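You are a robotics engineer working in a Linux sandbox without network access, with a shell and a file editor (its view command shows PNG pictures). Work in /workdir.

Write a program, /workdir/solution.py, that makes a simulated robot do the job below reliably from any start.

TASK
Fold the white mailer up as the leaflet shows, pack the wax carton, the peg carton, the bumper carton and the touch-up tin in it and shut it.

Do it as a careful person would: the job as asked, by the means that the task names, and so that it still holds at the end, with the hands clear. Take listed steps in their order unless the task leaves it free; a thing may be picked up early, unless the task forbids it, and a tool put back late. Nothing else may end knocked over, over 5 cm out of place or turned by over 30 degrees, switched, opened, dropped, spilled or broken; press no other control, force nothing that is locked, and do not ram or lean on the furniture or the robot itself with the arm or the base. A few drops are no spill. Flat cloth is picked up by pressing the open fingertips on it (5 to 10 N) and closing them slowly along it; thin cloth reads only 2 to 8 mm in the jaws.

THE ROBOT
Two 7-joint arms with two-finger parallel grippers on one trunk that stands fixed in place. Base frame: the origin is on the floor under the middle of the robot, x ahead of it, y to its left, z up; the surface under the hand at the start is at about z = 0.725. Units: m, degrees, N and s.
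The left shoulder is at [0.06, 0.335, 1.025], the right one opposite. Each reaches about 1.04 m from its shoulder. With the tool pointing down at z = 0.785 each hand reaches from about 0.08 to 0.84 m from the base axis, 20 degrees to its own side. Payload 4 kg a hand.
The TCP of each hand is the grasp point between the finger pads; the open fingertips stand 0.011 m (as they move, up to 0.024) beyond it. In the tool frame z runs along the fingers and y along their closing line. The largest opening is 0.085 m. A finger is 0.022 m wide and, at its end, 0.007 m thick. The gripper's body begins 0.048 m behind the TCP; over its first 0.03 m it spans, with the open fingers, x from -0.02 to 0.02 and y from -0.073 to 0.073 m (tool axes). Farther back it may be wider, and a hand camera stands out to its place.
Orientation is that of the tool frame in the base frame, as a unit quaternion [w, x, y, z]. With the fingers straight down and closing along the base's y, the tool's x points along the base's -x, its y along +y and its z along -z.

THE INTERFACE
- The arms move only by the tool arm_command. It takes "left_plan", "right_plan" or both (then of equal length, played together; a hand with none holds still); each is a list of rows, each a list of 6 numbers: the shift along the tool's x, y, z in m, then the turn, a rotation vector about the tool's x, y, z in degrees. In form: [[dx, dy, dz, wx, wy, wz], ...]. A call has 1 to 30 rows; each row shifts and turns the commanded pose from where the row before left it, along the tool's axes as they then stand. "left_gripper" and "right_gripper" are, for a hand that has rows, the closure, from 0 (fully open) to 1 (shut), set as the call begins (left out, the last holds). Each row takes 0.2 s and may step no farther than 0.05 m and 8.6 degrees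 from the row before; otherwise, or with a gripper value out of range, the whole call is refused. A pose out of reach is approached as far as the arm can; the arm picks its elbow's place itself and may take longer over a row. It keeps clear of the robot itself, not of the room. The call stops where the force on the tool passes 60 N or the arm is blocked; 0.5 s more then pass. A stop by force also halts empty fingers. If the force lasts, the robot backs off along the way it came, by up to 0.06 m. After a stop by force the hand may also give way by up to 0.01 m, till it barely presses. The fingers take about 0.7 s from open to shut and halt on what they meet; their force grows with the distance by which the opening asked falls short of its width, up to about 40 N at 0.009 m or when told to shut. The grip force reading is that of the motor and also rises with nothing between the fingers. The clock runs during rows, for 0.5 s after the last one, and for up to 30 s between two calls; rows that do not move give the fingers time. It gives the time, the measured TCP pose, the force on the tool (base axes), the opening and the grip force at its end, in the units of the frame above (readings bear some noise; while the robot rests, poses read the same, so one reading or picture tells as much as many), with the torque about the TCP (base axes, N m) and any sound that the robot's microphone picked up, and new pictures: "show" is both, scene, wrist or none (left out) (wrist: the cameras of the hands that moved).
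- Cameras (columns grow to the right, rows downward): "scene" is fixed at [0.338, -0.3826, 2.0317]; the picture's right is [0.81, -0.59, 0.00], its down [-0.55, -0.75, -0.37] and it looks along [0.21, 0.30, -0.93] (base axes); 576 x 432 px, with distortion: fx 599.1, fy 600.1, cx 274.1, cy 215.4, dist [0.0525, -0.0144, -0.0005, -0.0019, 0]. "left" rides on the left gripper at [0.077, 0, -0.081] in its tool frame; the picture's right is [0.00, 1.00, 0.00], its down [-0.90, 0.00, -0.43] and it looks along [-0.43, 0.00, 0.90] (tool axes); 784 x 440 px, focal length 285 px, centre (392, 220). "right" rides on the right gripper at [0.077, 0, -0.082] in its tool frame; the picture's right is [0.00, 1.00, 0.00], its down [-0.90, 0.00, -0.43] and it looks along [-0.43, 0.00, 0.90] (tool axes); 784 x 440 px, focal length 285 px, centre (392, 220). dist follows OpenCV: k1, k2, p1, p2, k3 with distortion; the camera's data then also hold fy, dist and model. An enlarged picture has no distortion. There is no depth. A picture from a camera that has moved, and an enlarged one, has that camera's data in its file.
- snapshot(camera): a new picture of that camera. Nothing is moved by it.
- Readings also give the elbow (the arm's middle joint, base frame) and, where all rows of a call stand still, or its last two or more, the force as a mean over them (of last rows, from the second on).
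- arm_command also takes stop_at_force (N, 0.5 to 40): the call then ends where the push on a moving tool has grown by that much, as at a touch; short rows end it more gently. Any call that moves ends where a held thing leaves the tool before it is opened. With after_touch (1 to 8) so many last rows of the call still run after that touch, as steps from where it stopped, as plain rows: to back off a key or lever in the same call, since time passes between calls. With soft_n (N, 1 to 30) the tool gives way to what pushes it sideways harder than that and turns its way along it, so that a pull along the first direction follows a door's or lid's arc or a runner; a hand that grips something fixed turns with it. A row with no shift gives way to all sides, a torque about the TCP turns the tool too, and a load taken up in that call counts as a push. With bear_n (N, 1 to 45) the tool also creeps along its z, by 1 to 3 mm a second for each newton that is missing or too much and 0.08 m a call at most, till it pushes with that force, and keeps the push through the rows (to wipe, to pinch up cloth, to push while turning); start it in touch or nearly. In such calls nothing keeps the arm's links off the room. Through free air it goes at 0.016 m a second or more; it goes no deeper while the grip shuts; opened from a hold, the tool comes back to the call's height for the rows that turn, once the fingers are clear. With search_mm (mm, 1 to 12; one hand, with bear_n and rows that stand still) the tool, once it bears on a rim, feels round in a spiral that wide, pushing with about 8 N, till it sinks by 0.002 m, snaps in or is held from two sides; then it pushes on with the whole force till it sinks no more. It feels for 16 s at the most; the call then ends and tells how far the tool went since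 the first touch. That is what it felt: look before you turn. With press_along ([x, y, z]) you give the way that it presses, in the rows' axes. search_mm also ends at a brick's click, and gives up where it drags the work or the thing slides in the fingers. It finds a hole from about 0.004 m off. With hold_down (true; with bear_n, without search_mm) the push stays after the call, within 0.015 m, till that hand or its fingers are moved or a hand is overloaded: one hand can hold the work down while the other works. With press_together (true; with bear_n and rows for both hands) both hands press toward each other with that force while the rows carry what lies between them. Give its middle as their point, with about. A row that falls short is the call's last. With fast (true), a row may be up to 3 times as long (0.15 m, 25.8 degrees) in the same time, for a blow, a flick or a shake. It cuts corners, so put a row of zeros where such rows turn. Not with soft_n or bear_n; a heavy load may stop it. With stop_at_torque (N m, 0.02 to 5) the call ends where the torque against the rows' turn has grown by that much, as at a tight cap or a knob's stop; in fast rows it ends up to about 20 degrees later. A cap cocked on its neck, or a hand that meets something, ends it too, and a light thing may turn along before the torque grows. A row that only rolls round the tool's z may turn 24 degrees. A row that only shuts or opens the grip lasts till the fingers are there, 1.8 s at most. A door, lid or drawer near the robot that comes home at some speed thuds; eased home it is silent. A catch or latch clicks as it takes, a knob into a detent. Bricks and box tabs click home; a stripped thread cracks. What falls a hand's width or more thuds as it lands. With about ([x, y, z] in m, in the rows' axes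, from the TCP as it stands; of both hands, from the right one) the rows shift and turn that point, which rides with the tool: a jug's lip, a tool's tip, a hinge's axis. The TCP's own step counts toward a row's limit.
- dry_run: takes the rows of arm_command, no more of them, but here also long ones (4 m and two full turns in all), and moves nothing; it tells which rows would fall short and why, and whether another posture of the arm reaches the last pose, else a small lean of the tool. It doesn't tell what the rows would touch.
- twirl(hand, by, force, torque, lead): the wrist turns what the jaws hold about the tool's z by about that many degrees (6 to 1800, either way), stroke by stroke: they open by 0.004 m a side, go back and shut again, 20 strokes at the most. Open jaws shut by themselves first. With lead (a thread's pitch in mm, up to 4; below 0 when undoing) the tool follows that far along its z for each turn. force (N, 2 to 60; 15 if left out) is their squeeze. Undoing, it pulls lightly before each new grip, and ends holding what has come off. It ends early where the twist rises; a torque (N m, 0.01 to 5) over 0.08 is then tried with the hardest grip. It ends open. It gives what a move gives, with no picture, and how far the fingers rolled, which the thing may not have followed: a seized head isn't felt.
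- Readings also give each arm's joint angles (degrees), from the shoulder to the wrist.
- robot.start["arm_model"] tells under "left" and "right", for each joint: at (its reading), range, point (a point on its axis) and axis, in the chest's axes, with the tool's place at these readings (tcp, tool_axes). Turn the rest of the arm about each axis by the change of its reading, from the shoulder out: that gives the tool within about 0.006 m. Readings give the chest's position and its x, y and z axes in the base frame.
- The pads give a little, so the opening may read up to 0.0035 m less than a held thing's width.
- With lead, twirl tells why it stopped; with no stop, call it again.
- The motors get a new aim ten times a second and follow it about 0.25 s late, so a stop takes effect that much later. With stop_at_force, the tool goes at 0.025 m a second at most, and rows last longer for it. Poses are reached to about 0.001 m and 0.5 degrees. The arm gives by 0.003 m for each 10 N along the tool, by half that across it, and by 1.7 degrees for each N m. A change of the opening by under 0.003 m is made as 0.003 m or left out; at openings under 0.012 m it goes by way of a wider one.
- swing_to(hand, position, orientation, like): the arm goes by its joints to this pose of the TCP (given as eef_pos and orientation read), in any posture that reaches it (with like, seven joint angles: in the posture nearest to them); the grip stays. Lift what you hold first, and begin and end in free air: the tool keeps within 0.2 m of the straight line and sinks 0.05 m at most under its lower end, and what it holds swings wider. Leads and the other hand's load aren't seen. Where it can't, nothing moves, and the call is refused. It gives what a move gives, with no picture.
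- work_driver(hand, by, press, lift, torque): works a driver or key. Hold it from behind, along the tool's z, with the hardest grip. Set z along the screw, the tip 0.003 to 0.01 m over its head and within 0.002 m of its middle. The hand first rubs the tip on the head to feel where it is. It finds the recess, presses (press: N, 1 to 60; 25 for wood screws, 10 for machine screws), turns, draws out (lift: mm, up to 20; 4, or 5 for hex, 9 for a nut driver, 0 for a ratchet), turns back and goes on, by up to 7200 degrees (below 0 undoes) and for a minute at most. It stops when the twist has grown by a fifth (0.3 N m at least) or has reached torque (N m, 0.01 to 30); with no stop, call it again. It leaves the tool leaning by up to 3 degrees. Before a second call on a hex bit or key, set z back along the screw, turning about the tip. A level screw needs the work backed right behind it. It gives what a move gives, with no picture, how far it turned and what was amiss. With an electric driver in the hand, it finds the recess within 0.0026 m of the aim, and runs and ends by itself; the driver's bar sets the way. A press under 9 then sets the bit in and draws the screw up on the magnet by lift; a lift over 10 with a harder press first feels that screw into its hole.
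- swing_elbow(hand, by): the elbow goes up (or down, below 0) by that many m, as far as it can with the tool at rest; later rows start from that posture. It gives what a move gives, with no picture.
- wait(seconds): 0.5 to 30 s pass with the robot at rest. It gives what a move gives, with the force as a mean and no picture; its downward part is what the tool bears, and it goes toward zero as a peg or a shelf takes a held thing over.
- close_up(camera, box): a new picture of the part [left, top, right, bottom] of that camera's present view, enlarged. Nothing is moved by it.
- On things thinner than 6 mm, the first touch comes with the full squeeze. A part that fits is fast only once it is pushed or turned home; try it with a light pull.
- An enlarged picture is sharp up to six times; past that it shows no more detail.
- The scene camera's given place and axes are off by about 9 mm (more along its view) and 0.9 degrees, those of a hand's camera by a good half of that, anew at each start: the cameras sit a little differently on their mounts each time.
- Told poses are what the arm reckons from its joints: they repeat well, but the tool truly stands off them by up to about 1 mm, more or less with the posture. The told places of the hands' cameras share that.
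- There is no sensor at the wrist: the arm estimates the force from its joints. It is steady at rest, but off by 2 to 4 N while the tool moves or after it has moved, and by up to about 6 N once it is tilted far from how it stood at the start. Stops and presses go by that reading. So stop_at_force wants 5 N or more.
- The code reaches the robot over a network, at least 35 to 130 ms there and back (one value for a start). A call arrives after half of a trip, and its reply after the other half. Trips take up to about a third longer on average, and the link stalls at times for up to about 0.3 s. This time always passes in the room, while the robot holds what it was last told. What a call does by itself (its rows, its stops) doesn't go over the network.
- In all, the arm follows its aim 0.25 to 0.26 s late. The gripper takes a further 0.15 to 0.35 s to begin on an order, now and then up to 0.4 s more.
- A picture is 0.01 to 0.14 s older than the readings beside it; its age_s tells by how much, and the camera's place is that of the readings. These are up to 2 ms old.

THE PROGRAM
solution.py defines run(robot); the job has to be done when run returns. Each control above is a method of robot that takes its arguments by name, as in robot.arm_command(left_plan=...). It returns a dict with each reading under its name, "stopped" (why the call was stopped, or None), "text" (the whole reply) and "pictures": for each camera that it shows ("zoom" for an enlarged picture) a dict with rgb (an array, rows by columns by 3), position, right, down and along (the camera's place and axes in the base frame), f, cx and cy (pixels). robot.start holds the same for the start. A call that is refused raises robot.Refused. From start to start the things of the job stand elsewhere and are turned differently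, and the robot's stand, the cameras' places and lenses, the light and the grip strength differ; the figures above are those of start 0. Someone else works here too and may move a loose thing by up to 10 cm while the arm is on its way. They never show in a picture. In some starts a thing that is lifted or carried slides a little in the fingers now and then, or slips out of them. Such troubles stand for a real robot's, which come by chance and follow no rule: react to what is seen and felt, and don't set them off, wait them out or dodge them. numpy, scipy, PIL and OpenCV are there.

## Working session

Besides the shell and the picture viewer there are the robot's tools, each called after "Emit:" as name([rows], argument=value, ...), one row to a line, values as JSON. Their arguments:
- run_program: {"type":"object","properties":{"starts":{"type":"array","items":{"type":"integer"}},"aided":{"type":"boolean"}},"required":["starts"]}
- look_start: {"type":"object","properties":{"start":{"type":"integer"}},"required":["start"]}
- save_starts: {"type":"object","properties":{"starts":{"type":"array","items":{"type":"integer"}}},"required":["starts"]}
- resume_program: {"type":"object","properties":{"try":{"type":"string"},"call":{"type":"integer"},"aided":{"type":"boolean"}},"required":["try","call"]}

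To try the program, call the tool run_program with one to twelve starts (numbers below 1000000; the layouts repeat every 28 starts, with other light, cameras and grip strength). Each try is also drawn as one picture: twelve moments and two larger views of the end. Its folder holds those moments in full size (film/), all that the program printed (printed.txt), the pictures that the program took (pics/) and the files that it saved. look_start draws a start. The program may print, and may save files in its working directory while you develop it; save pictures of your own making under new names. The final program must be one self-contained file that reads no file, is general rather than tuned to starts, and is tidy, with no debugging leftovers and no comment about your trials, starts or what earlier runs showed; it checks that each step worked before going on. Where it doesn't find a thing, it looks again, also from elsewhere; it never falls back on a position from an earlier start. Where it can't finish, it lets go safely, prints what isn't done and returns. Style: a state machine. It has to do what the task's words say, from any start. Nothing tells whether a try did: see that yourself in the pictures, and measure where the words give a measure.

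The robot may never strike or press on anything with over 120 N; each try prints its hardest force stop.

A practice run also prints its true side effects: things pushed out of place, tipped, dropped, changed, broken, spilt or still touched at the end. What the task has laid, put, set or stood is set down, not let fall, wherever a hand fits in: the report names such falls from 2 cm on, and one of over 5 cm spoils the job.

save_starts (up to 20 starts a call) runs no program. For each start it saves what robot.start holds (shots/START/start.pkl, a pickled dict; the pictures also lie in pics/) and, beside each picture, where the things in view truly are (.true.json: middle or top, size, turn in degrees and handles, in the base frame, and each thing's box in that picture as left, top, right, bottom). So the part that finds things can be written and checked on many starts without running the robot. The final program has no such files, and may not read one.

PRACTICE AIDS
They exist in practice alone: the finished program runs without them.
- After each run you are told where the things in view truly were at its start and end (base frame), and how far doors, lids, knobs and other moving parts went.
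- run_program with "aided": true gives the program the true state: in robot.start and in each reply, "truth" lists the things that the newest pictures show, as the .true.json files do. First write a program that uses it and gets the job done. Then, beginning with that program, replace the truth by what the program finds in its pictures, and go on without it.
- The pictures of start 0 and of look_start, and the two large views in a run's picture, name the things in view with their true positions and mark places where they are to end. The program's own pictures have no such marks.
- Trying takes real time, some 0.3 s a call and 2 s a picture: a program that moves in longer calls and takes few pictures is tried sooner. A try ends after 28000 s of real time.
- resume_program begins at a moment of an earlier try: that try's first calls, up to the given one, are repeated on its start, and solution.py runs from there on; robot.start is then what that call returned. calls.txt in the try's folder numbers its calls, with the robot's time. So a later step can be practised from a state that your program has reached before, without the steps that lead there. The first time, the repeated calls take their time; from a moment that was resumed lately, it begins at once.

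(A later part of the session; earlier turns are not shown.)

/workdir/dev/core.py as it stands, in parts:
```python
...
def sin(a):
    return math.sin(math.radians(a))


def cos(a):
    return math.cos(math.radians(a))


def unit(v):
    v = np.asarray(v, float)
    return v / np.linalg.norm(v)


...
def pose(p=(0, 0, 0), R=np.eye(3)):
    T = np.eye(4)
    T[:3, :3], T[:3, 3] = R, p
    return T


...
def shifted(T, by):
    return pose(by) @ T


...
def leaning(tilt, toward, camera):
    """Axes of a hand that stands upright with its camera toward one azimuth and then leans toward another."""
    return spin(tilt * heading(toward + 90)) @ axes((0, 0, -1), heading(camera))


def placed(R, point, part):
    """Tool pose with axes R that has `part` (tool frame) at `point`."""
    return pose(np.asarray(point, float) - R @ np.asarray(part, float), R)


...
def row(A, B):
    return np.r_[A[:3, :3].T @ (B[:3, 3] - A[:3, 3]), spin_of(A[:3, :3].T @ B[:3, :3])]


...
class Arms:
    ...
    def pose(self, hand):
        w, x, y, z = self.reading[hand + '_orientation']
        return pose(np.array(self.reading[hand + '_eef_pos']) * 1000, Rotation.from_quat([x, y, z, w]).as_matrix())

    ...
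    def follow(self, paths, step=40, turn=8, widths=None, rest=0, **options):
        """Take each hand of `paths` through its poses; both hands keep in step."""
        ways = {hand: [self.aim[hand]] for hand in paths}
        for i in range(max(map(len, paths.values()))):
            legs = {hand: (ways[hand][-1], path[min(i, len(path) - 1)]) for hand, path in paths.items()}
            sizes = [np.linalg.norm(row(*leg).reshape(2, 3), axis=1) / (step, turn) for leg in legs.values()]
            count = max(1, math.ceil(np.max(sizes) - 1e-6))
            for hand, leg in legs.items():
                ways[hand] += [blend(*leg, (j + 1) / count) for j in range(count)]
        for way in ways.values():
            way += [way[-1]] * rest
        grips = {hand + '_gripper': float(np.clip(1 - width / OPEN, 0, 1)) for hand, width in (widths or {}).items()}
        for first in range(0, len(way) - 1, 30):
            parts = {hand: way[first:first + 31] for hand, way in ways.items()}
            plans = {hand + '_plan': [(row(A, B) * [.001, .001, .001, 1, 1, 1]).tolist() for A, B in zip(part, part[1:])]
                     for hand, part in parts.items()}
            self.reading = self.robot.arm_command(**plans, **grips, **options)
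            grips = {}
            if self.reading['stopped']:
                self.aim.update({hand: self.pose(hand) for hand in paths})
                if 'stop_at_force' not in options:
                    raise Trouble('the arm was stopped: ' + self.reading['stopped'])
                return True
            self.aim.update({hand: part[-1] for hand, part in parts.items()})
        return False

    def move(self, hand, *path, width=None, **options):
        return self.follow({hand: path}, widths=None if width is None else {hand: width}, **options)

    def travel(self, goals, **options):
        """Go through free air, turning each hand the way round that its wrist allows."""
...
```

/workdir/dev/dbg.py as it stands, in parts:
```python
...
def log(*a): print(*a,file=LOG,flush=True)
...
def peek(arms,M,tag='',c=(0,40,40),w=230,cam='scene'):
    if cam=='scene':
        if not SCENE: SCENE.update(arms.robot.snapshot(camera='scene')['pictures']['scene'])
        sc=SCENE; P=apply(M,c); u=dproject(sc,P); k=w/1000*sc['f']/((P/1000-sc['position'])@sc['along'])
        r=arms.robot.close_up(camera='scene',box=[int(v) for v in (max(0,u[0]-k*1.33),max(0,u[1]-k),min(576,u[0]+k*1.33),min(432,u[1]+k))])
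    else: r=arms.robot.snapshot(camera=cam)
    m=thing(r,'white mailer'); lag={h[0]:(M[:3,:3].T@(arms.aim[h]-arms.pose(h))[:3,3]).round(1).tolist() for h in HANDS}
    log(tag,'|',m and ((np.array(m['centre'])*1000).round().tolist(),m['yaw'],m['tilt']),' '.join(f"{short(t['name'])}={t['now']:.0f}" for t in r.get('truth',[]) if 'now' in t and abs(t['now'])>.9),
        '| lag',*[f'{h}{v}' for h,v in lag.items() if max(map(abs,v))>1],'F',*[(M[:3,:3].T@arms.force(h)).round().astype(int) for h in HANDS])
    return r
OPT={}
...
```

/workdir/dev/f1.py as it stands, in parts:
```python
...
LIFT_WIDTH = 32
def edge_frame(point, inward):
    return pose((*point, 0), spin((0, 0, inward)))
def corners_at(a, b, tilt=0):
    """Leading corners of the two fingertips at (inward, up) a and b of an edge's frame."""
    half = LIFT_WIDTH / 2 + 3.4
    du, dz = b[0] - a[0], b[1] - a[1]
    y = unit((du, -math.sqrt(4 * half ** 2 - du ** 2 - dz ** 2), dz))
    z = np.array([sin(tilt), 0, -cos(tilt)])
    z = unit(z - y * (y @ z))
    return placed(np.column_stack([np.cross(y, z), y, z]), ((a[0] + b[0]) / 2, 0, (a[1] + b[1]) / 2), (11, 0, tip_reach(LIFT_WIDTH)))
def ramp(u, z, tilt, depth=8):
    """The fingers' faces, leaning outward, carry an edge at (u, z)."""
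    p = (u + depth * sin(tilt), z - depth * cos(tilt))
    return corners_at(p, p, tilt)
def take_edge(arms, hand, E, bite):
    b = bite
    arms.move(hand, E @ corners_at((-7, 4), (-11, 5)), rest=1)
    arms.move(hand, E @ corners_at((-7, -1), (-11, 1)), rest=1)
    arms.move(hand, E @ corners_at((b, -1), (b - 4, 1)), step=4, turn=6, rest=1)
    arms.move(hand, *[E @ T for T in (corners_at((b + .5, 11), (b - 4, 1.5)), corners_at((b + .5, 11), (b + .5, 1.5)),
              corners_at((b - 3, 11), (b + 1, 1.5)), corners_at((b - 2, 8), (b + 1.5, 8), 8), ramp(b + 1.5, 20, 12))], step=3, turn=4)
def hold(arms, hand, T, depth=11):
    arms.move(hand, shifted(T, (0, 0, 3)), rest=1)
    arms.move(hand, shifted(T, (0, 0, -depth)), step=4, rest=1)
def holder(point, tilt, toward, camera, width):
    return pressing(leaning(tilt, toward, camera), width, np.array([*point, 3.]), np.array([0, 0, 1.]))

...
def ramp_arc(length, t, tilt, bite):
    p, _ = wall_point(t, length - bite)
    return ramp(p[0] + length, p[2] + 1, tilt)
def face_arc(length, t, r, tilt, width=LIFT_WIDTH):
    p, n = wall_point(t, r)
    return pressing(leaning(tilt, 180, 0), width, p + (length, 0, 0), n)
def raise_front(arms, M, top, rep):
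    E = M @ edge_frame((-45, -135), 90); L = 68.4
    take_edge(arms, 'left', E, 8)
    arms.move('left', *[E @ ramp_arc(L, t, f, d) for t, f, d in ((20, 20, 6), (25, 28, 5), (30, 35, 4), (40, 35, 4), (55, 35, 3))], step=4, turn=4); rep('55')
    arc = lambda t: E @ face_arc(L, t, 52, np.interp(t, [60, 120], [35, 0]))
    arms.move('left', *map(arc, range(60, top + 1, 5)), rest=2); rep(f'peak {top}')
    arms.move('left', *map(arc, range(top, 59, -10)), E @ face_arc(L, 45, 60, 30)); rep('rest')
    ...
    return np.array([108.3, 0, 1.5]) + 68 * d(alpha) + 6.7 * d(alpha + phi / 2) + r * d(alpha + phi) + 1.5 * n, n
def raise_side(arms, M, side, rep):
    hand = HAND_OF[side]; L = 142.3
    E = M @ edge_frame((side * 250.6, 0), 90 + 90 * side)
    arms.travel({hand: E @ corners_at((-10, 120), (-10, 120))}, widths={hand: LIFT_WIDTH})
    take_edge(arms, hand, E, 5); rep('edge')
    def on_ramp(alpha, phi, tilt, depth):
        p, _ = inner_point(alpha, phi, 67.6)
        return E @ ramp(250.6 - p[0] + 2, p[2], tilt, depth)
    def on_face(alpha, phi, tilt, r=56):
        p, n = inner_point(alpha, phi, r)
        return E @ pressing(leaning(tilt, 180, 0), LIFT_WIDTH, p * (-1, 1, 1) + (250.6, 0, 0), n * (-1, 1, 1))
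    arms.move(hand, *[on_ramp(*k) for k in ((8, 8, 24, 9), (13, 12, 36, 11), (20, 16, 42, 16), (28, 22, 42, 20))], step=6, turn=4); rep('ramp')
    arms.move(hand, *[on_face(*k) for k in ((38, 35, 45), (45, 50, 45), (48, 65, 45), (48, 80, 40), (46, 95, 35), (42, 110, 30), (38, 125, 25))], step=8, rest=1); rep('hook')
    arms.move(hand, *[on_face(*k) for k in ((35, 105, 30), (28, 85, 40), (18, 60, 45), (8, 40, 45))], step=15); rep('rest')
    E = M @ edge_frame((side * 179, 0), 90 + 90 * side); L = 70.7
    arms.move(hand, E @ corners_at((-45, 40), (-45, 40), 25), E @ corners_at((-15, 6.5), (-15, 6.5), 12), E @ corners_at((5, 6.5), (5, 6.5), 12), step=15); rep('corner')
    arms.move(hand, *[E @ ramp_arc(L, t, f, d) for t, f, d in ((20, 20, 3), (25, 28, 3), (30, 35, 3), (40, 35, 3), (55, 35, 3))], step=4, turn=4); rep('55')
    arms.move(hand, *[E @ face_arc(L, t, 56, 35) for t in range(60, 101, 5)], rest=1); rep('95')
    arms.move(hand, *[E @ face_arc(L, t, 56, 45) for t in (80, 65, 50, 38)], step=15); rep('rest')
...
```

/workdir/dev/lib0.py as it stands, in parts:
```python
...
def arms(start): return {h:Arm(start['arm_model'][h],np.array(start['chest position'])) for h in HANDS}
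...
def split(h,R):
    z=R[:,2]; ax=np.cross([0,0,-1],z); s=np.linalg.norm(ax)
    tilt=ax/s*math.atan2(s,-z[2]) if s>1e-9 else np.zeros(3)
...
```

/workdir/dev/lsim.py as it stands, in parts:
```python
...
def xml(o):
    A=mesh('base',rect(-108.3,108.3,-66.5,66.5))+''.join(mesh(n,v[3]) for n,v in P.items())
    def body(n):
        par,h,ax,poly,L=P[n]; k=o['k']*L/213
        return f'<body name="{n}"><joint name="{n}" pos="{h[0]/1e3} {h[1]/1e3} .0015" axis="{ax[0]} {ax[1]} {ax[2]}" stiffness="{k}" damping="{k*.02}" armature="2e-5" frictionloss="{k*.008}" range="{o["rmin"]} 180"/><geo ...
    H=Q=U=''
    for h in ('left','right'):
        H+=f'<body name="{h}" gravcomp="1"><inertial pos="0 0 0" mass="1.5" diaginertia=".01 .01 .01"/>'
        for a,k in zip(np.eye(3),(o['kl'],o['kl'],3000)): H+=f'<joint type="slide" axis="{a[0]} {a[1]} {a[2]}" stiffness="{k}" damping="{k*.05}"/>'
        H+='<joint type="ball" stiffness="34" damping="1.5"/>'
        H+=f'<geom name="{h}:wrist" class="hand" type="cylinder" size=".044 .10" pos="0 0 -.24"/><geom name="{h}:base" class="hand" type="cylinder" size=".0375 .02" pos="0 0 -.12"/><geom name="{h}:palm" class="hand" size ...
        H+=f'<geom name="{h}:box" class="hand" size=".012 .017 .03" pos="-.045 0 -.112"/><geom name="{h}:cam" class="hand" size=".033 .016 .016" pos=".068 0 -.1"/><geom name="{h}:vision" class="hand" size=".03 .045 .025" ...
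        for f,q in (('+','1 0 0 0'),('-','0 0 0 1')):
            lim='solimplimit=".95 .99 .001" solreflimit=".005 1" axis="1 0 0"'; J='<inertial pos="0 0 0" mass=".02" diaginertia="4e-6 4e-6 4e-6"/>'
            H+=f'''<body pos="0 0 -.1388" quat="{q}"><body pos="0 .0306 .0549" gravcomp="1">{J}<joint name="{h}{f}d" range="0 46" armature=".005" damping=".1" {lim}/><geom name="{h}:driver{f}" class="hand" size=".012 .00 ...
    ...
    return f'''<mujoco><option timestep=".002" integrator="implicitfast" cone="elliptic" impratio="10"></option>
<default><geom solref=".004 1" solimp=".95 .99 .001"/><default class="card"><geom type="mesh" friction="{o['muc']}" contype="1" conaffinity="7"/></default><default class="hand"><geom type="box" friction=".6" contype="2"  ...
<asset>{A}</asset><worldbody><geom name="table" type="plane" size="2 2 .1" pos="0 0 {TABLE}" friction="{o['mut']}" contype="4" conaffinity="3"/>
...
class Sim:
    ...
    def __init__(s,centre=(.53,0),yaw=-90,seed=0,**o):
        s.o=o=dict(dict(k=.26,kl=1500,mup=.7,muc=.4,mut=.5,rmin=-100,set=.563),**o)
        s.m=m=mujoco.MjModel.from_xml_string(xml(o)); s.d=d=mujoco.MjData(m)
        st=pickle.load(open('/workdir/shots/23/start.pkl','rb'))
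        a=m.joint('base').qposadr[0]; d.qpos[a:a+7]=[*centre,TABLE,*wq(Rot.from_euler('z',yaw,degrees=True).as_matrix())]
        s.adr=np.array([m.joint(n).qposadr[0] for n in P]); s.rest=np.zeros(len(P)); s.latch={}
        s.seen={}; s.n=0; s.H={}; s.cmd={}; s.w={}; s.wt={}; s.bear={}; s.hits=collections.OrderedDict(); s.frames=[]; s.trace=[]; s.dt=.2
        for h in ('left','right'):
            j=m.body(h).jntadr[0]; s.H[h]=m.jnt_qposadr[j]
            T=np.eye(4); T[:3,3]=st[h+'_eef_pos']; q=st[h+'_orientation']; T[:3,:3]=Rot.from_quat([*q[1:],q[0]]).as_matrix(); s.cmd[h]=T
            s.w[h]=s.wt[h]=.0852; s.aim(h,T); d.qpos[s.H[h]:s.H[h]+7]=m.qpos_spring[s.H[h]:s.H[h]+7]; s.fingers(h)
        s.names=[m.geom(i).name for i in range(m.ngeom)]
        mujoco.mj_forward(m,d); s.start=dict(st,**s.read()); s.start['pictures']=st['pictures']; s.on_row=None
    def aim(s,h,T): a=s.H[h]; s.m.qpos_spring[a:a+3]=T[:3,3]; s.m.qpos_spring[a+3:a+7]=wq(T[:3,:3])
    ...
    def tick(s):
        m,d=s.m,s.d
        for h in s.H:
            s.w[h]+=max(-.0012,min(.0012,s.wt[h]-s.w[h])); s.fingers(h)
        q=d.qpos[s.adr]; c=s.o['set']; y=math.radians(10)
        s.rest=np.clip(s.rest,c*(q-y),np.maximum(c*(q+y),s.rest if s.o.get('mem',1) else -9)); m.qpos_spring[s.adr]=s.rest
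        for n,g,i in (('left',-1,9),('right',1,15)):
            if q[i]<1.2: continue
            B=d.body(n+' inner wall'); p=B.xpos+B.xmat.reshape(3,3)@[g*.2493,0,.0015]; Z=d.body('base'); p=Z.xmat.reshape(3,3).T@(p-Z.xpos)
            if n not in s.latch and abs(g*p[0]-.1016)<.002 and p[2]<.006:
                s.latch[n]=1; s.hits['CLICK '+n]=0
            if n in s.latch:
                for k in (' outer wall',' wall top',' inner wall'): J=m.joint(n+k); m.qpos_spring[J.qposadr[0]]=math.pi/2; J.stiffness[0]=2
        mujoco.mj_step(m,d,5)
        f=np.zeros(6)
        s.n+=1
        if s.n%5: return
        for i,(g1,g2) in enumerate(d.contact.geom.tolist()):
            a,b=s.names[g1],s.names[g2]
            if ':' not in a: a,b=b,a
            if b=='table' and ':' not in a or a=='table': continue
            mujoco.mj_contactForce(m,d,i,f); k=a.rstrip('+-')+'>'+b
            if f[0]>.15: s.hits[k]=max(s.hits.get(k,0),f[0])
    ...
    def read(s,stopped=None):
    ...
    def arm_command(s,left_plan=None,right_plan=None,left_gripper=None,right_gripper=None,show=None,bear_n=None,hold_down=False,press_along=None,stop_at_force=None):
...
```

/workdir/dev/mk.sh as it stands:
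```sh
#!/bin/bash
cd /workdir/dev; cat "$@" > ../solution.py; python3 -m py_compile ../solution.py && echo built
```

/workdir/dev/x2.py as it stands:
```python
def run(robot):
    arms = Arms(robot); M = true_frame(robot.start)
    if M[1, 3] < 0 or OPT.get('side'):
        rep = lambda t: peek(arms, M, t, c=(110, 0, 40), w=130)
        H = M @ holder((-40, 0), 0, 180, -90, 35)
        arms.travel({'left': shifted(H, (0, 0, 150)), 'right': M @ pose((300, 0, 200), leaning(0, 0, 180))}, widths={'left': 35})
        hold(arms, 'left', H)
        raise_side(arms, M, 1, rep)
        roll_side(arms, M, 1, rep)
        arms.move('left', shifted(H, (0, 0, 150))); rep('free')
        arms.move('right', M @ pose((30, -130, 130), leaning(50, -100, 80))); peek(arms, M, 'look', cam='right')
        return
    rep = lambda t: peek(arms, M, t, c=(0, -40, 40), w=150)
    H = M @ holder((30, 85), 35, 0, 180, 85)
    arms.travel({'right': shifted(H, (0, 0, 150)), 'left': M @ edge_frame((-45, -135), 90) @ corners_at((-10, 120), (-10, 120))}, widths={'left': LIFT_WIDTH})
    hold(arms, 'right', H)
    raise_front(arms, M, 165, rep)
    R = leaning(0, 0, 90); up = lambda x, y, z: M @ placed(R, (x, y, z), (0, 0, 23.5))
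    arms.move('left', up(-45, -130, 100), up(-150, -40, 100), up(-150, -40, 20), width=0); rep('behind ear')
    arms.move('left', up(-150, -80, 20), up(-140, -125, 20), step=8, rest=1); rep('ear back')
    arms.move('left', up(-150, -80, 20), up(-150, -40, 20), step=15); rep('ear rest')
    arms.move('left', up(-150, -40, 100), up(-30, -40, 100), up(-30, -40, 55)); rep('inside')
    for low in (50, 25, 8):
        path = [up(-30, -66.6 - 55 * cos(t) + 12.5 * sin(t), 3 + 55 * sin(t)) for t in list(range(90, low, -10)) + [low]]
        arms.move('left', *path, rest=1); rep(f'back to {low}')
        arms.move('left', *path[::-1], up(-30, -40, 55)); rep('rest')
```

```bash
cd /workdir/dev && python3 - <<'EOF'
s=open('core.py').read()
a=s.index("        for first in range(0, len(way) - 1, 30):"); b=s.index("    def move(self")
s=s[:a]+'''        for first in range(0, len(way) - 1, 30):
            parts = {hand: way[first:first + 31] for hand, way in ways.items()}
            plans = {hand + '_plan': [(row(A, B) * [.001, .001, .001, 1, 1, 1]).tolist() for A, B in zip(part, part[1:])]
                     for hand, part in parts.items()}
            self.reading = self.robot.arm_command(**plans, **grips, **options)
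            grips = {}
            if self.reading['stopped']:
                self.aim.update({hand: self.pose(hand) for hand in paths})
                return self.reading['stopped']
            self.aim.update({hand: part[-1] for hand, part in parts.items()})
        return None

'''+s[b:]
open('core.py','w').write(s)
s=open('dbg.py').read()
s=s.replace("""{t['now']:.0f}" for t in r.get('truth',[]) if 'now' in t and abs(t['now'])>.9)""","""{t['now']:.1f}" for t in r.get('truth',[]) if 'now' in t and abs(t['now'])>.4)""").replace("m and ((np.array(m['centre'])*1000).round().tolist(),m['yaw'],m['tilt'])","m and '%d %d %d %d %d'%(*(np.array(m['centre'])*1000-[0,0,726]).round(),m['yaw'],m['tilt'])").replace("'| lag',","arms.reading['stopped'] or '','| lag',")
open('dbg.py','w').write(s)
s=open('x2.py').read()
a=s.index("        raise_side(arms"); b=s.index("        return\n")
s=s[:a]+'''        hand = 'right'; L = 142.3; E = M @ edge_frame((250.6, 0), 180)
        arms.travel({hand: E @ corners_at((-10, 120), (-10, 120))}, widths={hand: LIFT_WIDTH})
        take_edge(arms, hand, E, 5); rep('edge')
        for k in ((10, 20, 6), (14, 28, 5), (20, 35, 5), (30, 40, 5), (40, 45, 5), (50, 50, 6)):
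            arms.move(hand, E @ ramp_arc(L, *k), step=6, turn=4, rest=1); rep(f'ramp {k[0]}')
        for t in (60, 70, 85, 100, 115, 100, 85, 70):
            arms.move(hand, E @ face_arc(L, t, 105, 50 if t < 90 else 35), step=8, rest=1); rep(f'r105 {t}')
        arms.move(hand, E @ face_arc(L, 40, 110, 55), E @ face_arc(L, 35, 170, 50)); rep('rest')
        R = leaning(0, 0, 180); up = lambda x, z: M @ placed(R, (x, 0, z), (0, 0, 23.5))
        arms.move(hand, up(260, 180), up(100, 180), up(100, 60), width=0)
        for low in (30, 5):
            path = [up(108.3 + 55 * cos(t) - 12.5 * sin(t), 3 + 55 * sin(t)) for t in list(range(70, low, -10)) + [low]]
            arms.move(hand, *path, rest=1); rep(f'back to {low}')
            arms.move(hand, *path[::-1], up(100, 60)); rep('rest')
'''+s[b:]
s=s.replace("hold(arms, 'right', H)","hold(arms, 'right', H, 24)").replace("hold(arms, 'left', H)","hold(arms, 'left', H, 14)").replace("raise_front(arms, M, 165, rep)","raise_front(arms, M, 155, rep)").replace("holder((30, 85), 35, 0, 180, 85)","holder((30, 85), 25, 0, 180, 60)")
open('x2.py','w').write(s)
s=open('f1.py').read()
s=s.replace("take_edge(arms, 'left', E, 8)","take_edge(arms, 'left', E, 8, rep)").replace("def take_edge(arms, hand, E, bite):","def take_edge(arms, hand, E, bite, rep=None):")
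a=s.index("    arms.move(hand, *[E @ T for T in (corners_at((b + .5, 11)"); b=s.index("def hold(")
s=s[:a]+'''    path = [E @ T for T in (corners_at((b + .5, 11), (b - 4, 1.5)), corners_at((b + .5, 11), (b + .5, 1.5)),
              corners_at((b - 3, 11), (b + 1, 1.5)), corners_at((b - 2, 8), (b + 1.5, 8), 8), ramp(b + 1.5, 20, 12))]
    if rep:
        rep('bite')
        for i, T in enumerate(path): arms.move(hand, T, step=3, turn=4); rep(f'ho{i}')
    else: arms.move(hand, *path, step=3, turn=4)
'''+s[b:]
open('f1.py','w').write(s)
EOF
python3 lrun.py "side=1" core.py dbg.py f1.py x2.py | cut -c1-70 | tr '\n' ';';  ./mk.sh core.py dbg.py f1.py x2.py
```

```text
edge | 530 2 0 -90.1  ROW=5 RWT=5 RIW=5 | r:pad>RIW=4;ramp 10 | 530 2 0 -90.1  ROW=6 RWT=6 RIW=5 | r:pad>RIW=1;ramp 14 | 530 2 0 -90.1  ROW=9 RWT=6 RIW=6 | r:pad>RIW=1;ramp 20 | 530 2 0 -90.1  ROW=14 RWT=7 RIW=6 | r:pad>RIW=0;ramp 30 | 530 2 0 -90.1  ROW=22 RWT=9 RIW=8 | r:pad>RIW=0;ramp 40 | 530 2 0 -90.1  ROW=31 RWT=10 RIW=9 | r:pad>RIW=0;ramp 50 | 530 2 0 -90.1  ROW=39 RWT=14 RIW=11 | r:pad>RIW=1;r105 60 | 530 2 0 -90.1  ROW=34 RWT=31 RIW=28 | r:pad>RIW=1;r105 70 | 530 2 0 -90.1  ROW=45 RWT=30 RIW=26 | r:pad>RIW=1;r105 85 | 530 2 0 -90.1  ROW=61 RWT=28 RIW=25 | r:pad>RIW=1;r105 100 | 530 2 0 -90.1  ROW=75 RWT=30 RIW=26 | r:pad>RIW=1;r105 115 | 530 2 0 -90.1  ROW=87 RWT=34 RIW=28 | r:pad>RIW=1;r105 100 | 530 2 0 -90.1  ROW=71 RWT=34 RIW=29 | r:pad>RIW=1;r105 85 | 530 2 0 -90.1  ROW=58 RWT=32 RIW=28 | r:pad>RIW=1;r105 70 | 530 2 0 -90.1  ROW=54 RWT=22 RIW=18 | r:pad>RIW=1;rest | 530 2 0 -90.1  ROW=42 RWT=14 RIW=11 | r:pad>RIW=0;back to 30 | 530 2 0 -90.1  ROW=27 RWT=14 RIW=11 | r:pad>right:pad-=22;rest | 530 2 0 -90.1  ROW=42 RWT=14 RIW=11 | r:pad>ROW=1 r:pad>right:p;back to 5 | 530 1 0 -90.0  ROW=4 RWT=13 RIW=11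 | r:pad>right:pad-=20 r;rest | 530 1 0 -90.0  ROW=42 RWT=14 RIW=11 | r:pad>ROW=1 r:pad>right:p;sim 41 real 13;built
```

Emit:
run_program(starts=[23,25], aided=true)

```text
start 23: the program ran to its end; ended at 56 s after 49 calls; force stops 0; side effects: kit box is still touched; picture: runs/019_start23/film.png
truly, at the start (base frame, m): white mailer middle [0.572, -0.053, 0.726], turned -88.0 degrees; wax carton middle [0.752, 0.289, 0.733], turned -166.0 degrees; white mailer inside top [0.576, -0.053, 0.728], turned -88.0 degrees; peg carton middle [0.716, 0.172, 0.735], turned 169.0 degrees; bumper carton middle [0.694, -0.319, 0.734], turned 143.0 degrees; touch-up tin middle [0.863, -0.296, 0.737], turned 59.0 degrees; white mailer left inner wall middle [0.563, 0.164, 0.726], turned to 0.0 degrees (shut 90.0, open 0.0); white mailer left wall top middle [0.565, 0.127, 0.726], turned to 0.0 degrees (shut 90.0, open 0.0); white mailer left outer wall middle [0.566, 0.089, 0.726], turned to 0.0 degrees (shut 90.0, open 0.0); white mailer left front ear middle [0.467, 0.078, 0.726], turned to -0.0 degrees (shut 90.0, open 0.0); white mailer left back ear middle [0.665, 0.086, 0.726], turned to 0.0 degrees (shut 90.0, open 0.0); white mailer front wall middle [0.471, -0.057, 0.726], turned to 0.0 degrees (shut 90.0, open 0.0); white mailer right front ear middle [0.478, -0.192, 0.726], turned to -0.0 degrees (shut 90.0, open 0.0); white mailer right inner wall middle [0.58, -0.269, 0.726], turned to 0.0 degrees (shut 90.0, open 0.0); white mailer right wall top middle [0.579, -0.233, 0.726], turned to 0.0 degrees (shut 90.0, open 0.0); white mailer right outer wall middle [0.577, -0.195, 0.726], turned to 0.0 degrees (shut 90.0, open 0.0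)
truly, at the end (base frame, m): white mailer middle [0.573, -0.053, 0.726], turned -88.0 degrees; wax carton middle [0.752, 0.289, 0.733], turned -166.0 degrees; white mailer inside top [0.577, -0.053, 0.728], turned -88.0 degrees; peg carton middle [0.716, 0.172, 0.735], turned 169.0 degrees; bumper carton middle [0.694, -0.319, 0.734], turned 143.0 degrees; touch-up tin middle [0.863, -0.296, 0.737], turned 59.0 degrees; white mailer left outer wall middle [0.567, 0.09, 0.726], turned to 0.0 degrees (shut 90.0, open 0.0); white mailer back wall middle [0.673, -0.049, 0.726], turned to 0.0 degrees (shut 90.0, open 0.0); white mailer front wall middle [0.472, -0.057, 0.727], turned to 0.0 degrees (shut 90.0, open 0.0); white mailer right inner wall middle [0.579, -0.223, 0.815], turned to 1.4 degrees (shut 90.0, open 0.0); white mailer left back ear middle [0.667, 0.086, 0.727], turned to 0.0 degrees (shut 90.0, open 0.0); white mailer left front ear middle [0.468, 0.078, 0.727], turned to 0.0 degrees (shut 90.0, open 0.0); white mailer left wall top middle [0.566, 0.127, 0.727], turned to -0.0 degrees (shut 90.0, open 0.0); white mailer right wall top middle [0.578, -0.203, 0.784], turned to 1.3 degrees (shut 90.0, open 0.0); white mailer right outer wall middle [0.577, -0.181, 0.754], turned to 54.0 degrees (shut 90.0, open 0.0); white mailer left inner wall middle [0.564, 0.164, 0.726], turned to 0.0 degrees (shut 90.0, open 0.0)
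truly, parts that move: white mailer left inner wall turns from 90 (shut) to 0 (open) degrees: 0 at the start, 0 to 0 on the way, 0 at the end; white mailer left wall top turns from 90 (shut) to 0 (open) degrees: 0 at the start, 0 to 0 on the way, -0 at the end; white mailer left outer wall turns from 90 (shut) to 0 (open) degrees: 0 at the start, 0 to 0 on the way, 0 at the end; white mailer left front ear turns from 90 (shut) to 0 (open) degrees: -0 at the start, -0 to -0 on the way, 0 at the end; white mailer left back ear turns from 90 (shut) to 0 (open) degrees: 0 at the start, 0 to 0 on the way, 0 at the end; white mailer front wall turns from 90 (shut) to 0 (open) degrees: 0 at the start, 0 to 0 on the way, 0 at the end; white mailer right front ear turns from 90 (shut) to 0 (open) degrees: -0 at the start, -0 to -0 on the way, 0 at the end; white mailer right inner wall turns from 90 (shut) to 0 (open) degrees: 0 at the start, 0 to 8.7 on the way, 1.4 at the end

start 25: the program ran to its end; ended at 55 s after 44 calls; force stops 0; side effects: kit box is still touched; kit box back is still touched; picture: runs/019_start25/film.png
truly, at the start (base frame, m): white mailer middle [0.541, 0.033, 0.726], turned -87.0 degrees; wax carton middle [0.787, 0.294, 0.733], turned -69.0 degrees; white mailer inside top [0.545, 0.033, 0.728], turned -87.0 degrees; peg carton middle [0.641, 0.329, 0.735], turned -164.0 degrees; bumper carton middle [0.708, -0.175, 0.734], turned 178.0 degrees; touch-up tin middle [0.605, -0.314, 0.737], turned 140.0 degrees; white mailer right inner wall middle [0.554, -0.183, 0.726], turned to 0.0 degrees (shut 90.0, open 0.0); white mailer right wall top middle [0.551, -0.147, 0.726], turned to 0.0 degrees (shut 90.0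, open 0.0); white mailer right outer wall middle [0.549, -0.109, 0.726], turned to 0.0 degrees (shut 90.0, open 0.0); white mailer right front ear middle [0.45, -0.108, 0.726], turned to -0.0 degrees (shut 90.0, open 0.0); white mailer left inner wall middle [0.528, 0.249, 0.726], turned to 0.0 degrees (shut 90.0, open 0.0); white mailer left wall top middle [0.53, 0.213, 0.726], turned to 0.0 degrees (shut 90.0, open 0.0); white mailer left outer wall middle [0.532, 0.175, 0.726], turned to 0.0 degrees (shut 90.0, open 0.0); white mailer left front ear middle [0.433, 0.162, 0.726], turned to -0.0 degrees (shut 90.0, open 0.0); white mailer right back ear middle [0.648, -0.096, 0.726], turned to 0.0 degrees (shut 90.0, open 0.0); white mailer left back ear middle [0.632, 0.174, 0.726], turned to 0.0 degrees (shut 90.0, open 0.0)
truly, at the end (base frame, m): white mailer middle [0.548, 0.036, 0.726], turned -88.0 degrees; wax carton middle [0.787, 0.294, 0.733], turned -69.0 degrees; white mailer inside top [0.552, 0.036, 0.728], turned -88.0 degrees; peg carton middle [0.641, 0.329, 0.735], turned -164.0 degrees; bumper carton middle [0.708, -0.175, 0.734], turned 178.0 degrees; touch-up tin middle [0.605, -0.314, 0.737], turned 140.0 degrees; white mailer back wall middle [0.648, 0.04, 0.726], turned to -0.0 degrees (shut 90.0, open 0.0); white mailer front wall middle [0.448, 0.032, 0.727], turned to 0.0 degrees (shut 90.0, open 0.0); white mailer right back ear middle [0.652, -0.095, 0.727], turned to 0.1 degrees (shut 90.0, open 0.0); white mailer lid middle [0.747, 0.044, 0.726], turned to 0.0 degrees (shut 90.0, open 0.0); white mailer right outer wall middle [0.553, -0.107, 0.727], turned to 0.2 degrees (shut 90.0, open 0.0); white mailer left front ear middle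 [0.443, 0.167, 0.727], turned to -0.0 degrees (shut 90.0, open 0.0); white mailer right lid wing middle [0.753, -0.079, 0.727], turned to 0.0 degrees (shut 90.0, open 0.0); white mailer left outer wall middle [0.542, 0.178, 0.727], turned to 0.1 degrees (shut 90.0, open 0.0); white mailer right wall top middle [0.555, -0.144, 0.727], turned to -0.0 degrees (shut 90.0, open 0.0); white mailer left back ear middle [0.642, 0.175, 0.727], turned to 0.0 degrees (shut 90.0, open 0.0)
truly, parts that move: white mailer right inner wall turns from 90 (shut) to 0 (open) degrees: 0 at the start, 0 to 0 on the way, -0 at the end; white mailer right wall top turns from 90 (shut) to 0 (open) degrees: 0 at the start, 0 to 0 on the way, -0 at the end; white mailer right outer wall turns from 90 (shut) to 0 (open) degrees: 0 at the start, 0 to 0.2 on the way, 0.2 at the end; white mailer right front ear turns from 90 (shut) to 0 (open) degrees: -0 at the start, -0 to -0 on the way, -0 at the end; white mailer left inner wall turns from 90 (shut) to 0 (open) degrees: 0 at the start, 0 to 0 on the way, -0 at the end; white mailer left wall top turns from 90 (shut) to 0 (open) degrees: 0 at the start, 0 to 0 on the way, -0 at the end; white mailer left outer wall turns from 90 (shut) to 0 (open) degrees: 0 at the start, 0 to 0.1 on the way, 0.1 at the end; white mailer left front ear turns from 90 (shut) to 0 (open) degrees: -0 at the start, -0 to -0 on the way, -0 at the end
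```

```bash
cd /workdir/runs; for d in $(ls | tail -2); do echo $d; cat $d/log.txt | cut -c1-200; done
```

```text
019_start23
edge | 572 -53 0 -88 0 RIW=3.1 RWT=3.3 ROW=3.1  | lag l[-1.1, -0.6, -13.3] r[-4.1, -1.2, 1.0] F [-1 -5 20] [6 0 0]
ramp 10 | 572 -53 0 -88 0 RIW=4.6 RWT=5.0 ROW=3.7  | lag l[-1.2, -0.6, -13.2] r[-4.9, -0.8, 0.3] F [-1 -5 20] [7 1 0]
ramp 14 | 572 -53 0 -88 0 RIW=7.8 RWT=8.2 ROW=4.9  | lag l[-1.2, -0.6, -13.2] r[-3.2, -1.3, 1.1] F [-1 -5 20] [5 1 1]
ramp 20 | 572 -53 0 -88 0 RIW=8.4 RWT=9.0 ROW=11.4  | lag l[-1.1, -0.6, -13.2] F [-1 -5 20] [4 0 0]
ramp 30 | 572 -53 0 -88 0 RIW=8.7 RWT=9.5 ROW=21.3  | lag l[-1.1, -0.7, -13.2] F [-1 -5 20] [ 1 -3  0]
ramp 40 | 572 -53 0 -88 0 RIW=8.3 RWT=9.2 ROW=31.7  | lag l[-1.1, -0.7, -13.2] F [-1 -5 20] [ 1  0 -2]
ramp 50 | 572 -53 0 -88 0 RIW=7.6 RWT=8.4 ROW=43.3  | lag l[-1.1, -0.7, -13.2] F [-1 -5 20] [ 2 -1  0]
r105 60 | 572 -53 0 -88 0 RIW=6.3 RWT=7.2 ROW=54.9  | lag l[-1.2, -0.7, -13.2] F [-1 -5 20] [ 3 -1  1]
r105 70 | 572 -53 0 -88 0 RIW=5.5 RWT=6.2 ROW=65.6  | lag l[-1.2, -0.7, -13.2] F [-1 -5 20] [ 1 -3  0]
r105 85 | 572 -53 0 -88 0 RIW=5.1 RWT=5.8 ROW=80.8  | lag l[-1.2, -0.7, -13.2] F [-1 -5 20] [ 1 -2 -1]
r105 100 | 572 -53 0 -88 0 RIW=4.6 RWT=5.2 ROW=96.1  | lag l[-1.2, -0.8, -13.2] F [-1 -5 20] [ 3 -1  1]
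r105 115 | 572 -53 0 -88 0 RIW=4.5 RWT=5.0 ROW=111.2  | lag l[-1.2, -0.8, -13.2] F [-1 -5 20] [1 0 1]
r105 100 | 572 -53 0 -88 0 RIW=3.5 RWT=3.9 ROW=97.0  | lag l[-1.2, -0.8, -13.2] F [-1 -5 20] [1 0 0]
r105 85 | 572 -53 0 -88 0 RIW=2.7 RWT=3.0 ROW=82.5  | lag l[-1.2, -0.8, -13.2] F [-1 -5 20] [-1 -1  0]
r105 70 | 572 -53 0 -88 0 RIW=2.0 RWT=2.1 ROW=68.3  | lag l[-1.2, -0.8, -13.2] F [-1 -4 20] [ 0 -2  0]
rest | 572 -53 0 -88 0 RIW=1.4 RWT=1.4 ROW=54.0  | lag l[-1.2, -0.8, -13.2] F [-1 -4 20] [ 0 -1  1]
back to 30 | 573 -53 0 -88 0 RIW=1.4 RWT=1.3 ROW=54.0  | lag l[-1.2, -0.9, -13.2] r[-8.9, -0.1, -119.8] F [-1 -4 20] [ 0 -1  1]
rest | 573 -53 0 -88 0 RIW=1.4 RWT=1.3 ROW=54.0  | lag l[-1.2, -0.9, -13.2] r[-8.6, -1.2, -119.8] F [ 0 -4 20] [ 1 -1  1]
back to 5 | 573 -53 0 -88 0 RIW=1.4 RWT=1.3 ROW=54.0  | lag l[-1.2, -0.9, -13.2] r[-8.3, 0.0, -119.1] F [-1 -4 20] [ 0 -1  1]
rest | 573 -53 0 -88 0 RIW=1.4 RWT=1.3 ROW=54.0  | lag l[-1.2, -1.0, -13.2] r[-8.5, -0.3, -119.7] F [-1 -4 20] [2 0 1]
019_start25
bite | 543 34 0 -87 0   | lag l[1.1, 4.6, -0.1] r[0.8, -2.4, -16.3] F [-3 -7  2] [ 3 -8 22]
ho0 | 544 35 0 -87 0   | lag r[0.7, -3.2, -16.1] F [1 0 1] [ 2 -6 21]
ho1 | 544 35 0 -87 0   | lag l[0.4, 3.4, -0.5] r[0.7, -3.1, -16.1] F [ 2 -5  2] [ 2 -7 22]
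ho2 | 544 35 0 -87 0   | lag l[0.1, 4.1, -0.6] r[0.7, -3.1, -16.1] F [ 0 -7  2] [ 2 -7 22]
ho3 | 545 35 1 -87 0 FW=4.0  | lag l[1.4, 3.4, 1.3] r[0.9, -3.6, -16.0] F [ 1 -4  1] [ 2 -6 21]
ho4 | 545 35 1 -87 0 FW=7.2  | lag l[1.8, 4.2, 1.5] r[1.3, -4.0, -16.0] F [ 0 -5 -1] [ 2 -6 21]
55 | 548 36 0 -88 0   | lag l[0.6, 1.2, -0.3] r[1.8, -4.5, -15.8] F [2 1 0] [ 1 -5 20]
peak 155 | 548 36 0 -88 0   | lag r[1.8, -4.5, -15.8] F [ 1 -1  0] [ 1 -5 20]
rest | 548 36 0 -88 0   | lag l[0.5, 1.1, 0.0] r[1.9, -4.3, -16.0] F [1 2 1] [ 1 -5 20]
behind ear | 548 36 0 -88 0   | lag l[1.1, 0.4, -0.2] r[1.9, -4.3, -16.0] F [ 0 -1  0] [ 1 -5 20]
ear back | 548 36 0 -88 0   | lag l[0.4, 1.1, -0.8] r[1.9, -4.3, -16.0] F [0 2 1] [ 1 -5 20]
ear rest | 548 36 0 -88 0   | lag r[1.9, -4.3, -16.0] F [0 1 1] [ 1 -5 20]
inside | 548 36 0 -88 0   | lag r[1.9, -4.3, -16.0] F [1 0 1] [ 1 -5 20]
back to 50 | 548 36 0 -88 0   | lag l[0.9, 1.5, -0.1] r[1.9, -4.3, -16.0] F [1 1 0] [ 1 -5 20]
rest | 548 36 0 -88 0   | lag l[0.4, 1.2, 0.4] r[1.9, -4.3, -16.0] F [0 1 2] [ 1 -5 20]
back to 25 | 548 36 0 -88 0   | lag l[0.4, 1.3, 0.2] r[1.9, -4.3, -16.0] F [0 0 2] [ 1 -5 20]
rest | 548 36 0 -88 0   | lag l[1.2, 0.9, 0.5] r[1.9, -4.3, -16.0] F [0 0 2] [ 1 -5 20]
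back to 8 | 548 36 0 -88 0   | lag l[0.4, 1.6, 0.3] r[1.9, -4.3, -16.0] F [-1  1  0] [ 0 -5 20]
rest | 548 36 0 -88 0   | lag l[0.5, 1.1, 0.3] r[1.9, -4.3, -16.0] F [-1 -1  0] [ 1 -5 20]
```

```bash
cd /workdir/dev && python3 - <<'EOF'
s=open('lsim.py').read()
a=s.index("        q=d.qpos[s.adr]; c="); b=s.index("        for n,g,i in")
s=s[:a]+'''        q=d.qpos[s.adr]; s.rest=pk=np.maximum(s.rest,np.degrees(q)); pk=np.maximum(pk,1)
        r=np.maximum(.2*pk,s.o['set']*(pk-10))*(s.rest>1); M=13*np.tanh(.8*pk/13)*(1-.0025*np.maximum(0,pk-30))
        m.qpos_spring[s.adr]=np.radians(r); m.jnt_stiffness[s.jid]=s.k0*M/(pk-np.maximum(.2*pk,s.o['set']*(pk-10)))
'''+s[b:]
s=s.replace("s.rest=np.zeros(len(P));","s.rest=np.zeros(len(P)); s.jid=[m.joint(n).id for n in P]; s.k0=m.jnt_stiffness[s.jid].copy();")
s=s.replace("k=.26,kl=1500,mup=.7,muc=.4,mut=.5","k=1.0,kl=1450,mup=.55,muc=.4,mut=.38").replace('damping="{k*.02}"','damping="{k*.006}"').replace('frictionloss="{k*.008}"','frictionloss="{k*.002}"').replace("o['kl'],3000","o['kl'],1300").replace('friction=".6" contype="2"','friction=".5" contype="2"').replace('''friction="{o['muc']}" contype="1"''','''friction="{min(o['muc'],o['mut'])}" contype="1"''')
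open('lsim.py','w').write(s)
s=open('f1.py').read()
a=s.index('def take_edge'); b=s.index('def holder')
s=s[:a]+'''def rocked(u, tilt):
    return corners_at(*[(u, .5 + 22 * sin(tilt))] * 2, tilt)
def take_edge(arms, hand, E, bite, rep=None):
    b = bite
    arms.move(hand, E @ corners_at((-7, 4), (-11, 5)), rest=1)
    arms.move(hand, E @ corners_at((-7, -1.5), (-11, 1)), rest=1)
    arms.move(hand, E @ corners_at((b, -1.5), (b - 4, 1)), step=4, turn=6, rest=1)
    path = [E @ T for T in (corners_at((b, 5.5), (b - 4, .5)), corners_at((b, 5.5), (b, 0)), corners_at((b - 3, 5.5), (b, 0)),
              corners_at((b - 2, 2.5), (b, 2.5), 7), rocked(b + 1, 14), rocked(b + 3, 22))]
    if rep:
        rep('bite')
        for i, T in enumerate(path): arms.move(hand, T, step=3, turn=4); rep(f'ho{i}')
    else: arms.move(hand, *path, step=3, turn=4)
SHOULDER = {'left': (60, 335), 'right': (60, -335)}
def hold(arms, hand, T, depth=22):
    arms.move(hand, shifted(T, (0, 0, 3)), rest=1)
    back = unit(SHOULDER[hand] - T[:2, 3]) * (0 if OPT else .4)
    arms.move(hand, T, shifted(T, np.r_[back, -1] * depth), step=6, rest=1)
'''+s[b:]
s=s.replace("((20, 20, 6), (25, 28, 5), (30, 35, 4), (40, 35, 4), (55, 35, 3))], step=4, turn=4); rep('55')\n    arc","((20, 28, 6), (25, 32, 6), (30, 35, 5), (40, 35, 5), (55, 35, 4))], step=4, turn=4); rep('55')\n    arc")
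open('f1.py','w').write(s)
s=open('core.py').read()
s=s.replace("""            self.aim.update({hand: part[-1] for hand, part in parts.items()})
""","""            self.aim.update({hand: part[-1] for hand, part in parts.items()})
            if len(self.reading['text'].split('\\n')[0]) > 60: log('TEXT', self.reading['text'].split('\\n')[0])
""")
open('core.py','w').write(s)
s=open('x2.py').read()
s=s.replace("hold(arms, 'right', H, 24)","hold(arms, 'right', H)").replace("hold(arms, 'left', H, 14)","hold(arms, 'left', H)").replace("if M[1, 3] < 0 or OPT.get('side'):","if OPT.get('side'):")
s=s.replace("up(-150, -40, 100), up(-150, -40, 20), width=0); rep('behind ear')","up(-150, -40, 100), up(-150, -40, 20), width=0); rep('behind ear'); log(arms.reading['text'])")
open('x2.py','w').write(s)
EOF
python3 lrun.py "side=1" core.py dbg.py f1.py x2.py | cut -d'|' -f1,2 | sed 's/530 . . -90..//' | head -16| tr '\n' ';'; echo; python3 lrun.py "a=1" core.py dbg.py f1.py x2.py | cut -c1-120 | head -14;  ./mk.sh core.py dbg.py f1.py x2.py
```

```text
edge |   ROW=3 RWT=3 ;ramp 10 |   ROW=5 RWT=5 RIW=4 ;ramp 14 |   ROW=8 RWT=6 RIW=5 ;ramp 20 |   ROW=13 RWT=7 RIW=6 ;ramp 30 |   ROW=21 RWT=9 RIW=8 ;ramp 40 |   ROW=30 RWT=10 RIW=8 ;ramp 50 |   ROW=41 RWT=10 RIW=9 ;r105 60 |   ROW=53 RWT=8 RIW=7 ;r105 70 |   ROW=63 RWT=8 RIW=6 ;r105 85 |   ROW=78 RWT=8 RIW=6 ;r105 100 |   ROW=93 RWT=7 RIW=6 ;r105 115 |   ROW=107 RWT=9 RIW=7 ;r105 100 |   ROW=94 RWT=6 RIW=5 ;r105 85 |   ROW=80 RWT=5 RIW=4 ;r105 70 |   ROW=66 RWT=3 RIW=3 ;rest |   ROW=53 ;
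bite | 534 -2 0 -90.9   | r:pad>BW=8 l:pad>FW=4
ho0 | 535 -2 1 -91.0 1  | l:pad>FW=4 r:pad>BW=3
ho1 | 535 -2 1 -91.0 1  | l:pad>FW=3 r:pad>BW=2
ho2 | 535 -2 1 -91.1 1  | l:pad>FW=3 r:pad>BW=2
ho3 | 535 -2 2 -91.1 1  | l:pad>FW=3 r:pad>BW=3
ho4 | 535 -2 2 -91.2 2 FW=3 | l:pad>FW=2 r:pad>BW=3
ho5 | 536 -1 3 -91.3 3 FW=3 BW=3 | l:pad>FW=3 r:pad>BW=3
55 | 543 0 17 -92.5 15 FW=10 BW=14 | l:pad>FW=3 r:pad>BW=3
peak 155 | 580 0 0 -101.6  FW=90 | l:pad>FW=5 r:pad>BW=6 l:spring>FW=2
rest | 582 -1 0 -101.4  FW=45 | l:spring>FW=2 l:pad>FW=3 r:pad>BW=4
behind ear | 582 -1 0 -101.4  FW=17 | r:pad>BW=2 l:pad>left:pad-=20 l:pad>LFE=3

ear back | 581 -2 0 -100.9  FW=45 | l:pad>LFE=3 r:pad>BW=3 l:pad>left:pad-=20
ear rest | 581 -2 0 -101.0  FW=52 LFE=3 | r:pad>BW=2 l:pad>left:pad-=20 l:pad>LFE=1
built
```

Emit:
run_program(starts=[23], aided=true)

```text
start 23: the program ran to its end; ended at 58 s after 46 calls; force stops 0; side effects: kit box is still touched; kit box back is still touched; picture: runs/020_start23/film.png
truly, at the start (base frame, m): white mailer middle [0.572, -0.053, 0.726], turned -88.0 degrees; wax carton middle [0.752, 0.289, 0.733], turned -166.0 degrees; white mailer inside top [0.576, -0.053, 0.728], turned -88.0 degrees; peg carton middle [0.716, 0.172, 0.735], turned 169.0 degrees; bumper carton middle [0.694, -0.319, 0.734], turned 143.0 degrees; touch-up tin middle [0.863, -0.296, 0.737], turned 59.0 degrees; white mailer left inner wall middle [0.563, 0.164, 0.726], turned to 0.0 degrees (shut 90.0, open 0.0); white mailer left wall top middle [0.565, 0.127, 0.726], turned to 0.0 degrees (shut 90.0, open 0.0); white mailer left outer wall middle [0.566, 0.089, 0.726], turned to 0.0 degrees (shut 90.0, open 0.0); white mailer left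 front ear middle [0.467, 0.078, 0.726], turned to -0.0 degrees (shut 90.0, open 0.0); white mailer left back ear middle [0.665, 0.086, 0.726], turned to 0.0 degrees (shut 90.0, open 0.0); white mailer front wall middle [0.471, -0.057, 0.726], turned to 0.0 degrees (shut 90.0, open 0.0); white mailer right front ear middle [0.478, -0.192, 0.726], turned to -0.0 degrees (shut 90.0, open 0.0); white mailer right inner wall middle [0.58, -0.269, 0.726], turned to 0.0 degrees (shut 90.0, open 0.0); white mailer right wall top middle [0.579, -0.233, 0.726], turned to 0.0 degrees (shut 90.0, open 0.0); white mailer right outer wall middle [0.577, -0.195, 0.726], turned to 0.0 degrees (shut 90.0, open 0.0)
truly, at the end (base frame, m): white mailer middle [0.575, -0.055, 0.726], turned -88.0 degrees; wax carton middle [0.752, 0.289, 0.733], turned -166.0 degrees; white mailer inside top [0.579, -0.055, 0.728], turned -88.0 degrees; peg carton middle [0.716, 0.172, 0.735], turned 169.0 degrees; bumper carton middle [0.694, -0.319, 0.734], turned 143.0 degrees; touch-up tin middle [0.863, -0.296, 0.737], turned 59.0 degrees; white mailer back wall middle [0.676, -0.052, 0.726], turned to -0.0 degrees (shut 90.0, open 0.0); white mailer front wall middle [0.48, -0.058, 0.744], turned to 32.2 degrees (shut 90.0, open 0.0); white mailer right back ear middle [0.679, -0.187, 0.727], turned to 0.0 degrees (shut 90.0, open 0.0); white mailer lid middle [0.775, -0.049, 0.726], turned to 0.0 degrees (shut 90.0, open 0.0); white mailer left front ear middle [0.476, 0.077, 0.743], turned to -2.4 degrees (shut 90.0, open 0.0); white mailer right outer wall middle [0.58, -0.197, 0.727], turned to 0.1 degrees (shut 90.0, open 0.0); white mailer left outer wall middle [0.571, 0.087, 0.727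], turned to 0.0 degrees (shut 90.0, open 0.0); white mailer right lid wing middle [0.78, -0.171, 0.727], turned to 0.0 degrees (shut 90.0, open 0.0); white mailer right wall top middle [0.581, -0.235, 0.727], turned to -0.0 degrees (shut 90.0, open 0.0); white mailer left wall top middle [0.57, 0.125, 0.727], turned to -0.0 degrees (shut 90.0, open 0.0)
truly, parts that move: white mailer left inner wall turns from 90 (shut) to 0 (open) degrees: 0 at the start, 0 to 0 on the way, -0 at the end; white mailer left wall top turns from 90 (shut) to 0 (open) degrees: 0 at the start, 0 to 0 on the way, -0 at the end; white mailer left outer wall turns from 90 (shut) to 0 (open) degrees: 0 at the start, 0 to 0.8 on the way, 0 at the end; white mailer left front ear turns from 90 (shut) to 0 (open) degrees: -0 at the start, -19.5 to -0 on the way, -2.4 at the end; white mailer left back ear turns from 90 (shut) to 0 (open) degrees: 0 at the start, 0 to 0 on the way, 0 at the end; white mailer front wall turns from 90 (shut) to 0 (open) degrees: 0 at the start, 0 to 144 on the way, 32.2 at the end; white mailer right front ear turns from 90 (shut) to 0 (open) degrees: -0 at the start, -19.5 to -0 on the way, -0.4 at the end; white mailer right inner wall turns from 90 (shut) to 0 (open) degrees: 0 at the start, 0 to 0 on the way, 0 at the end
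```

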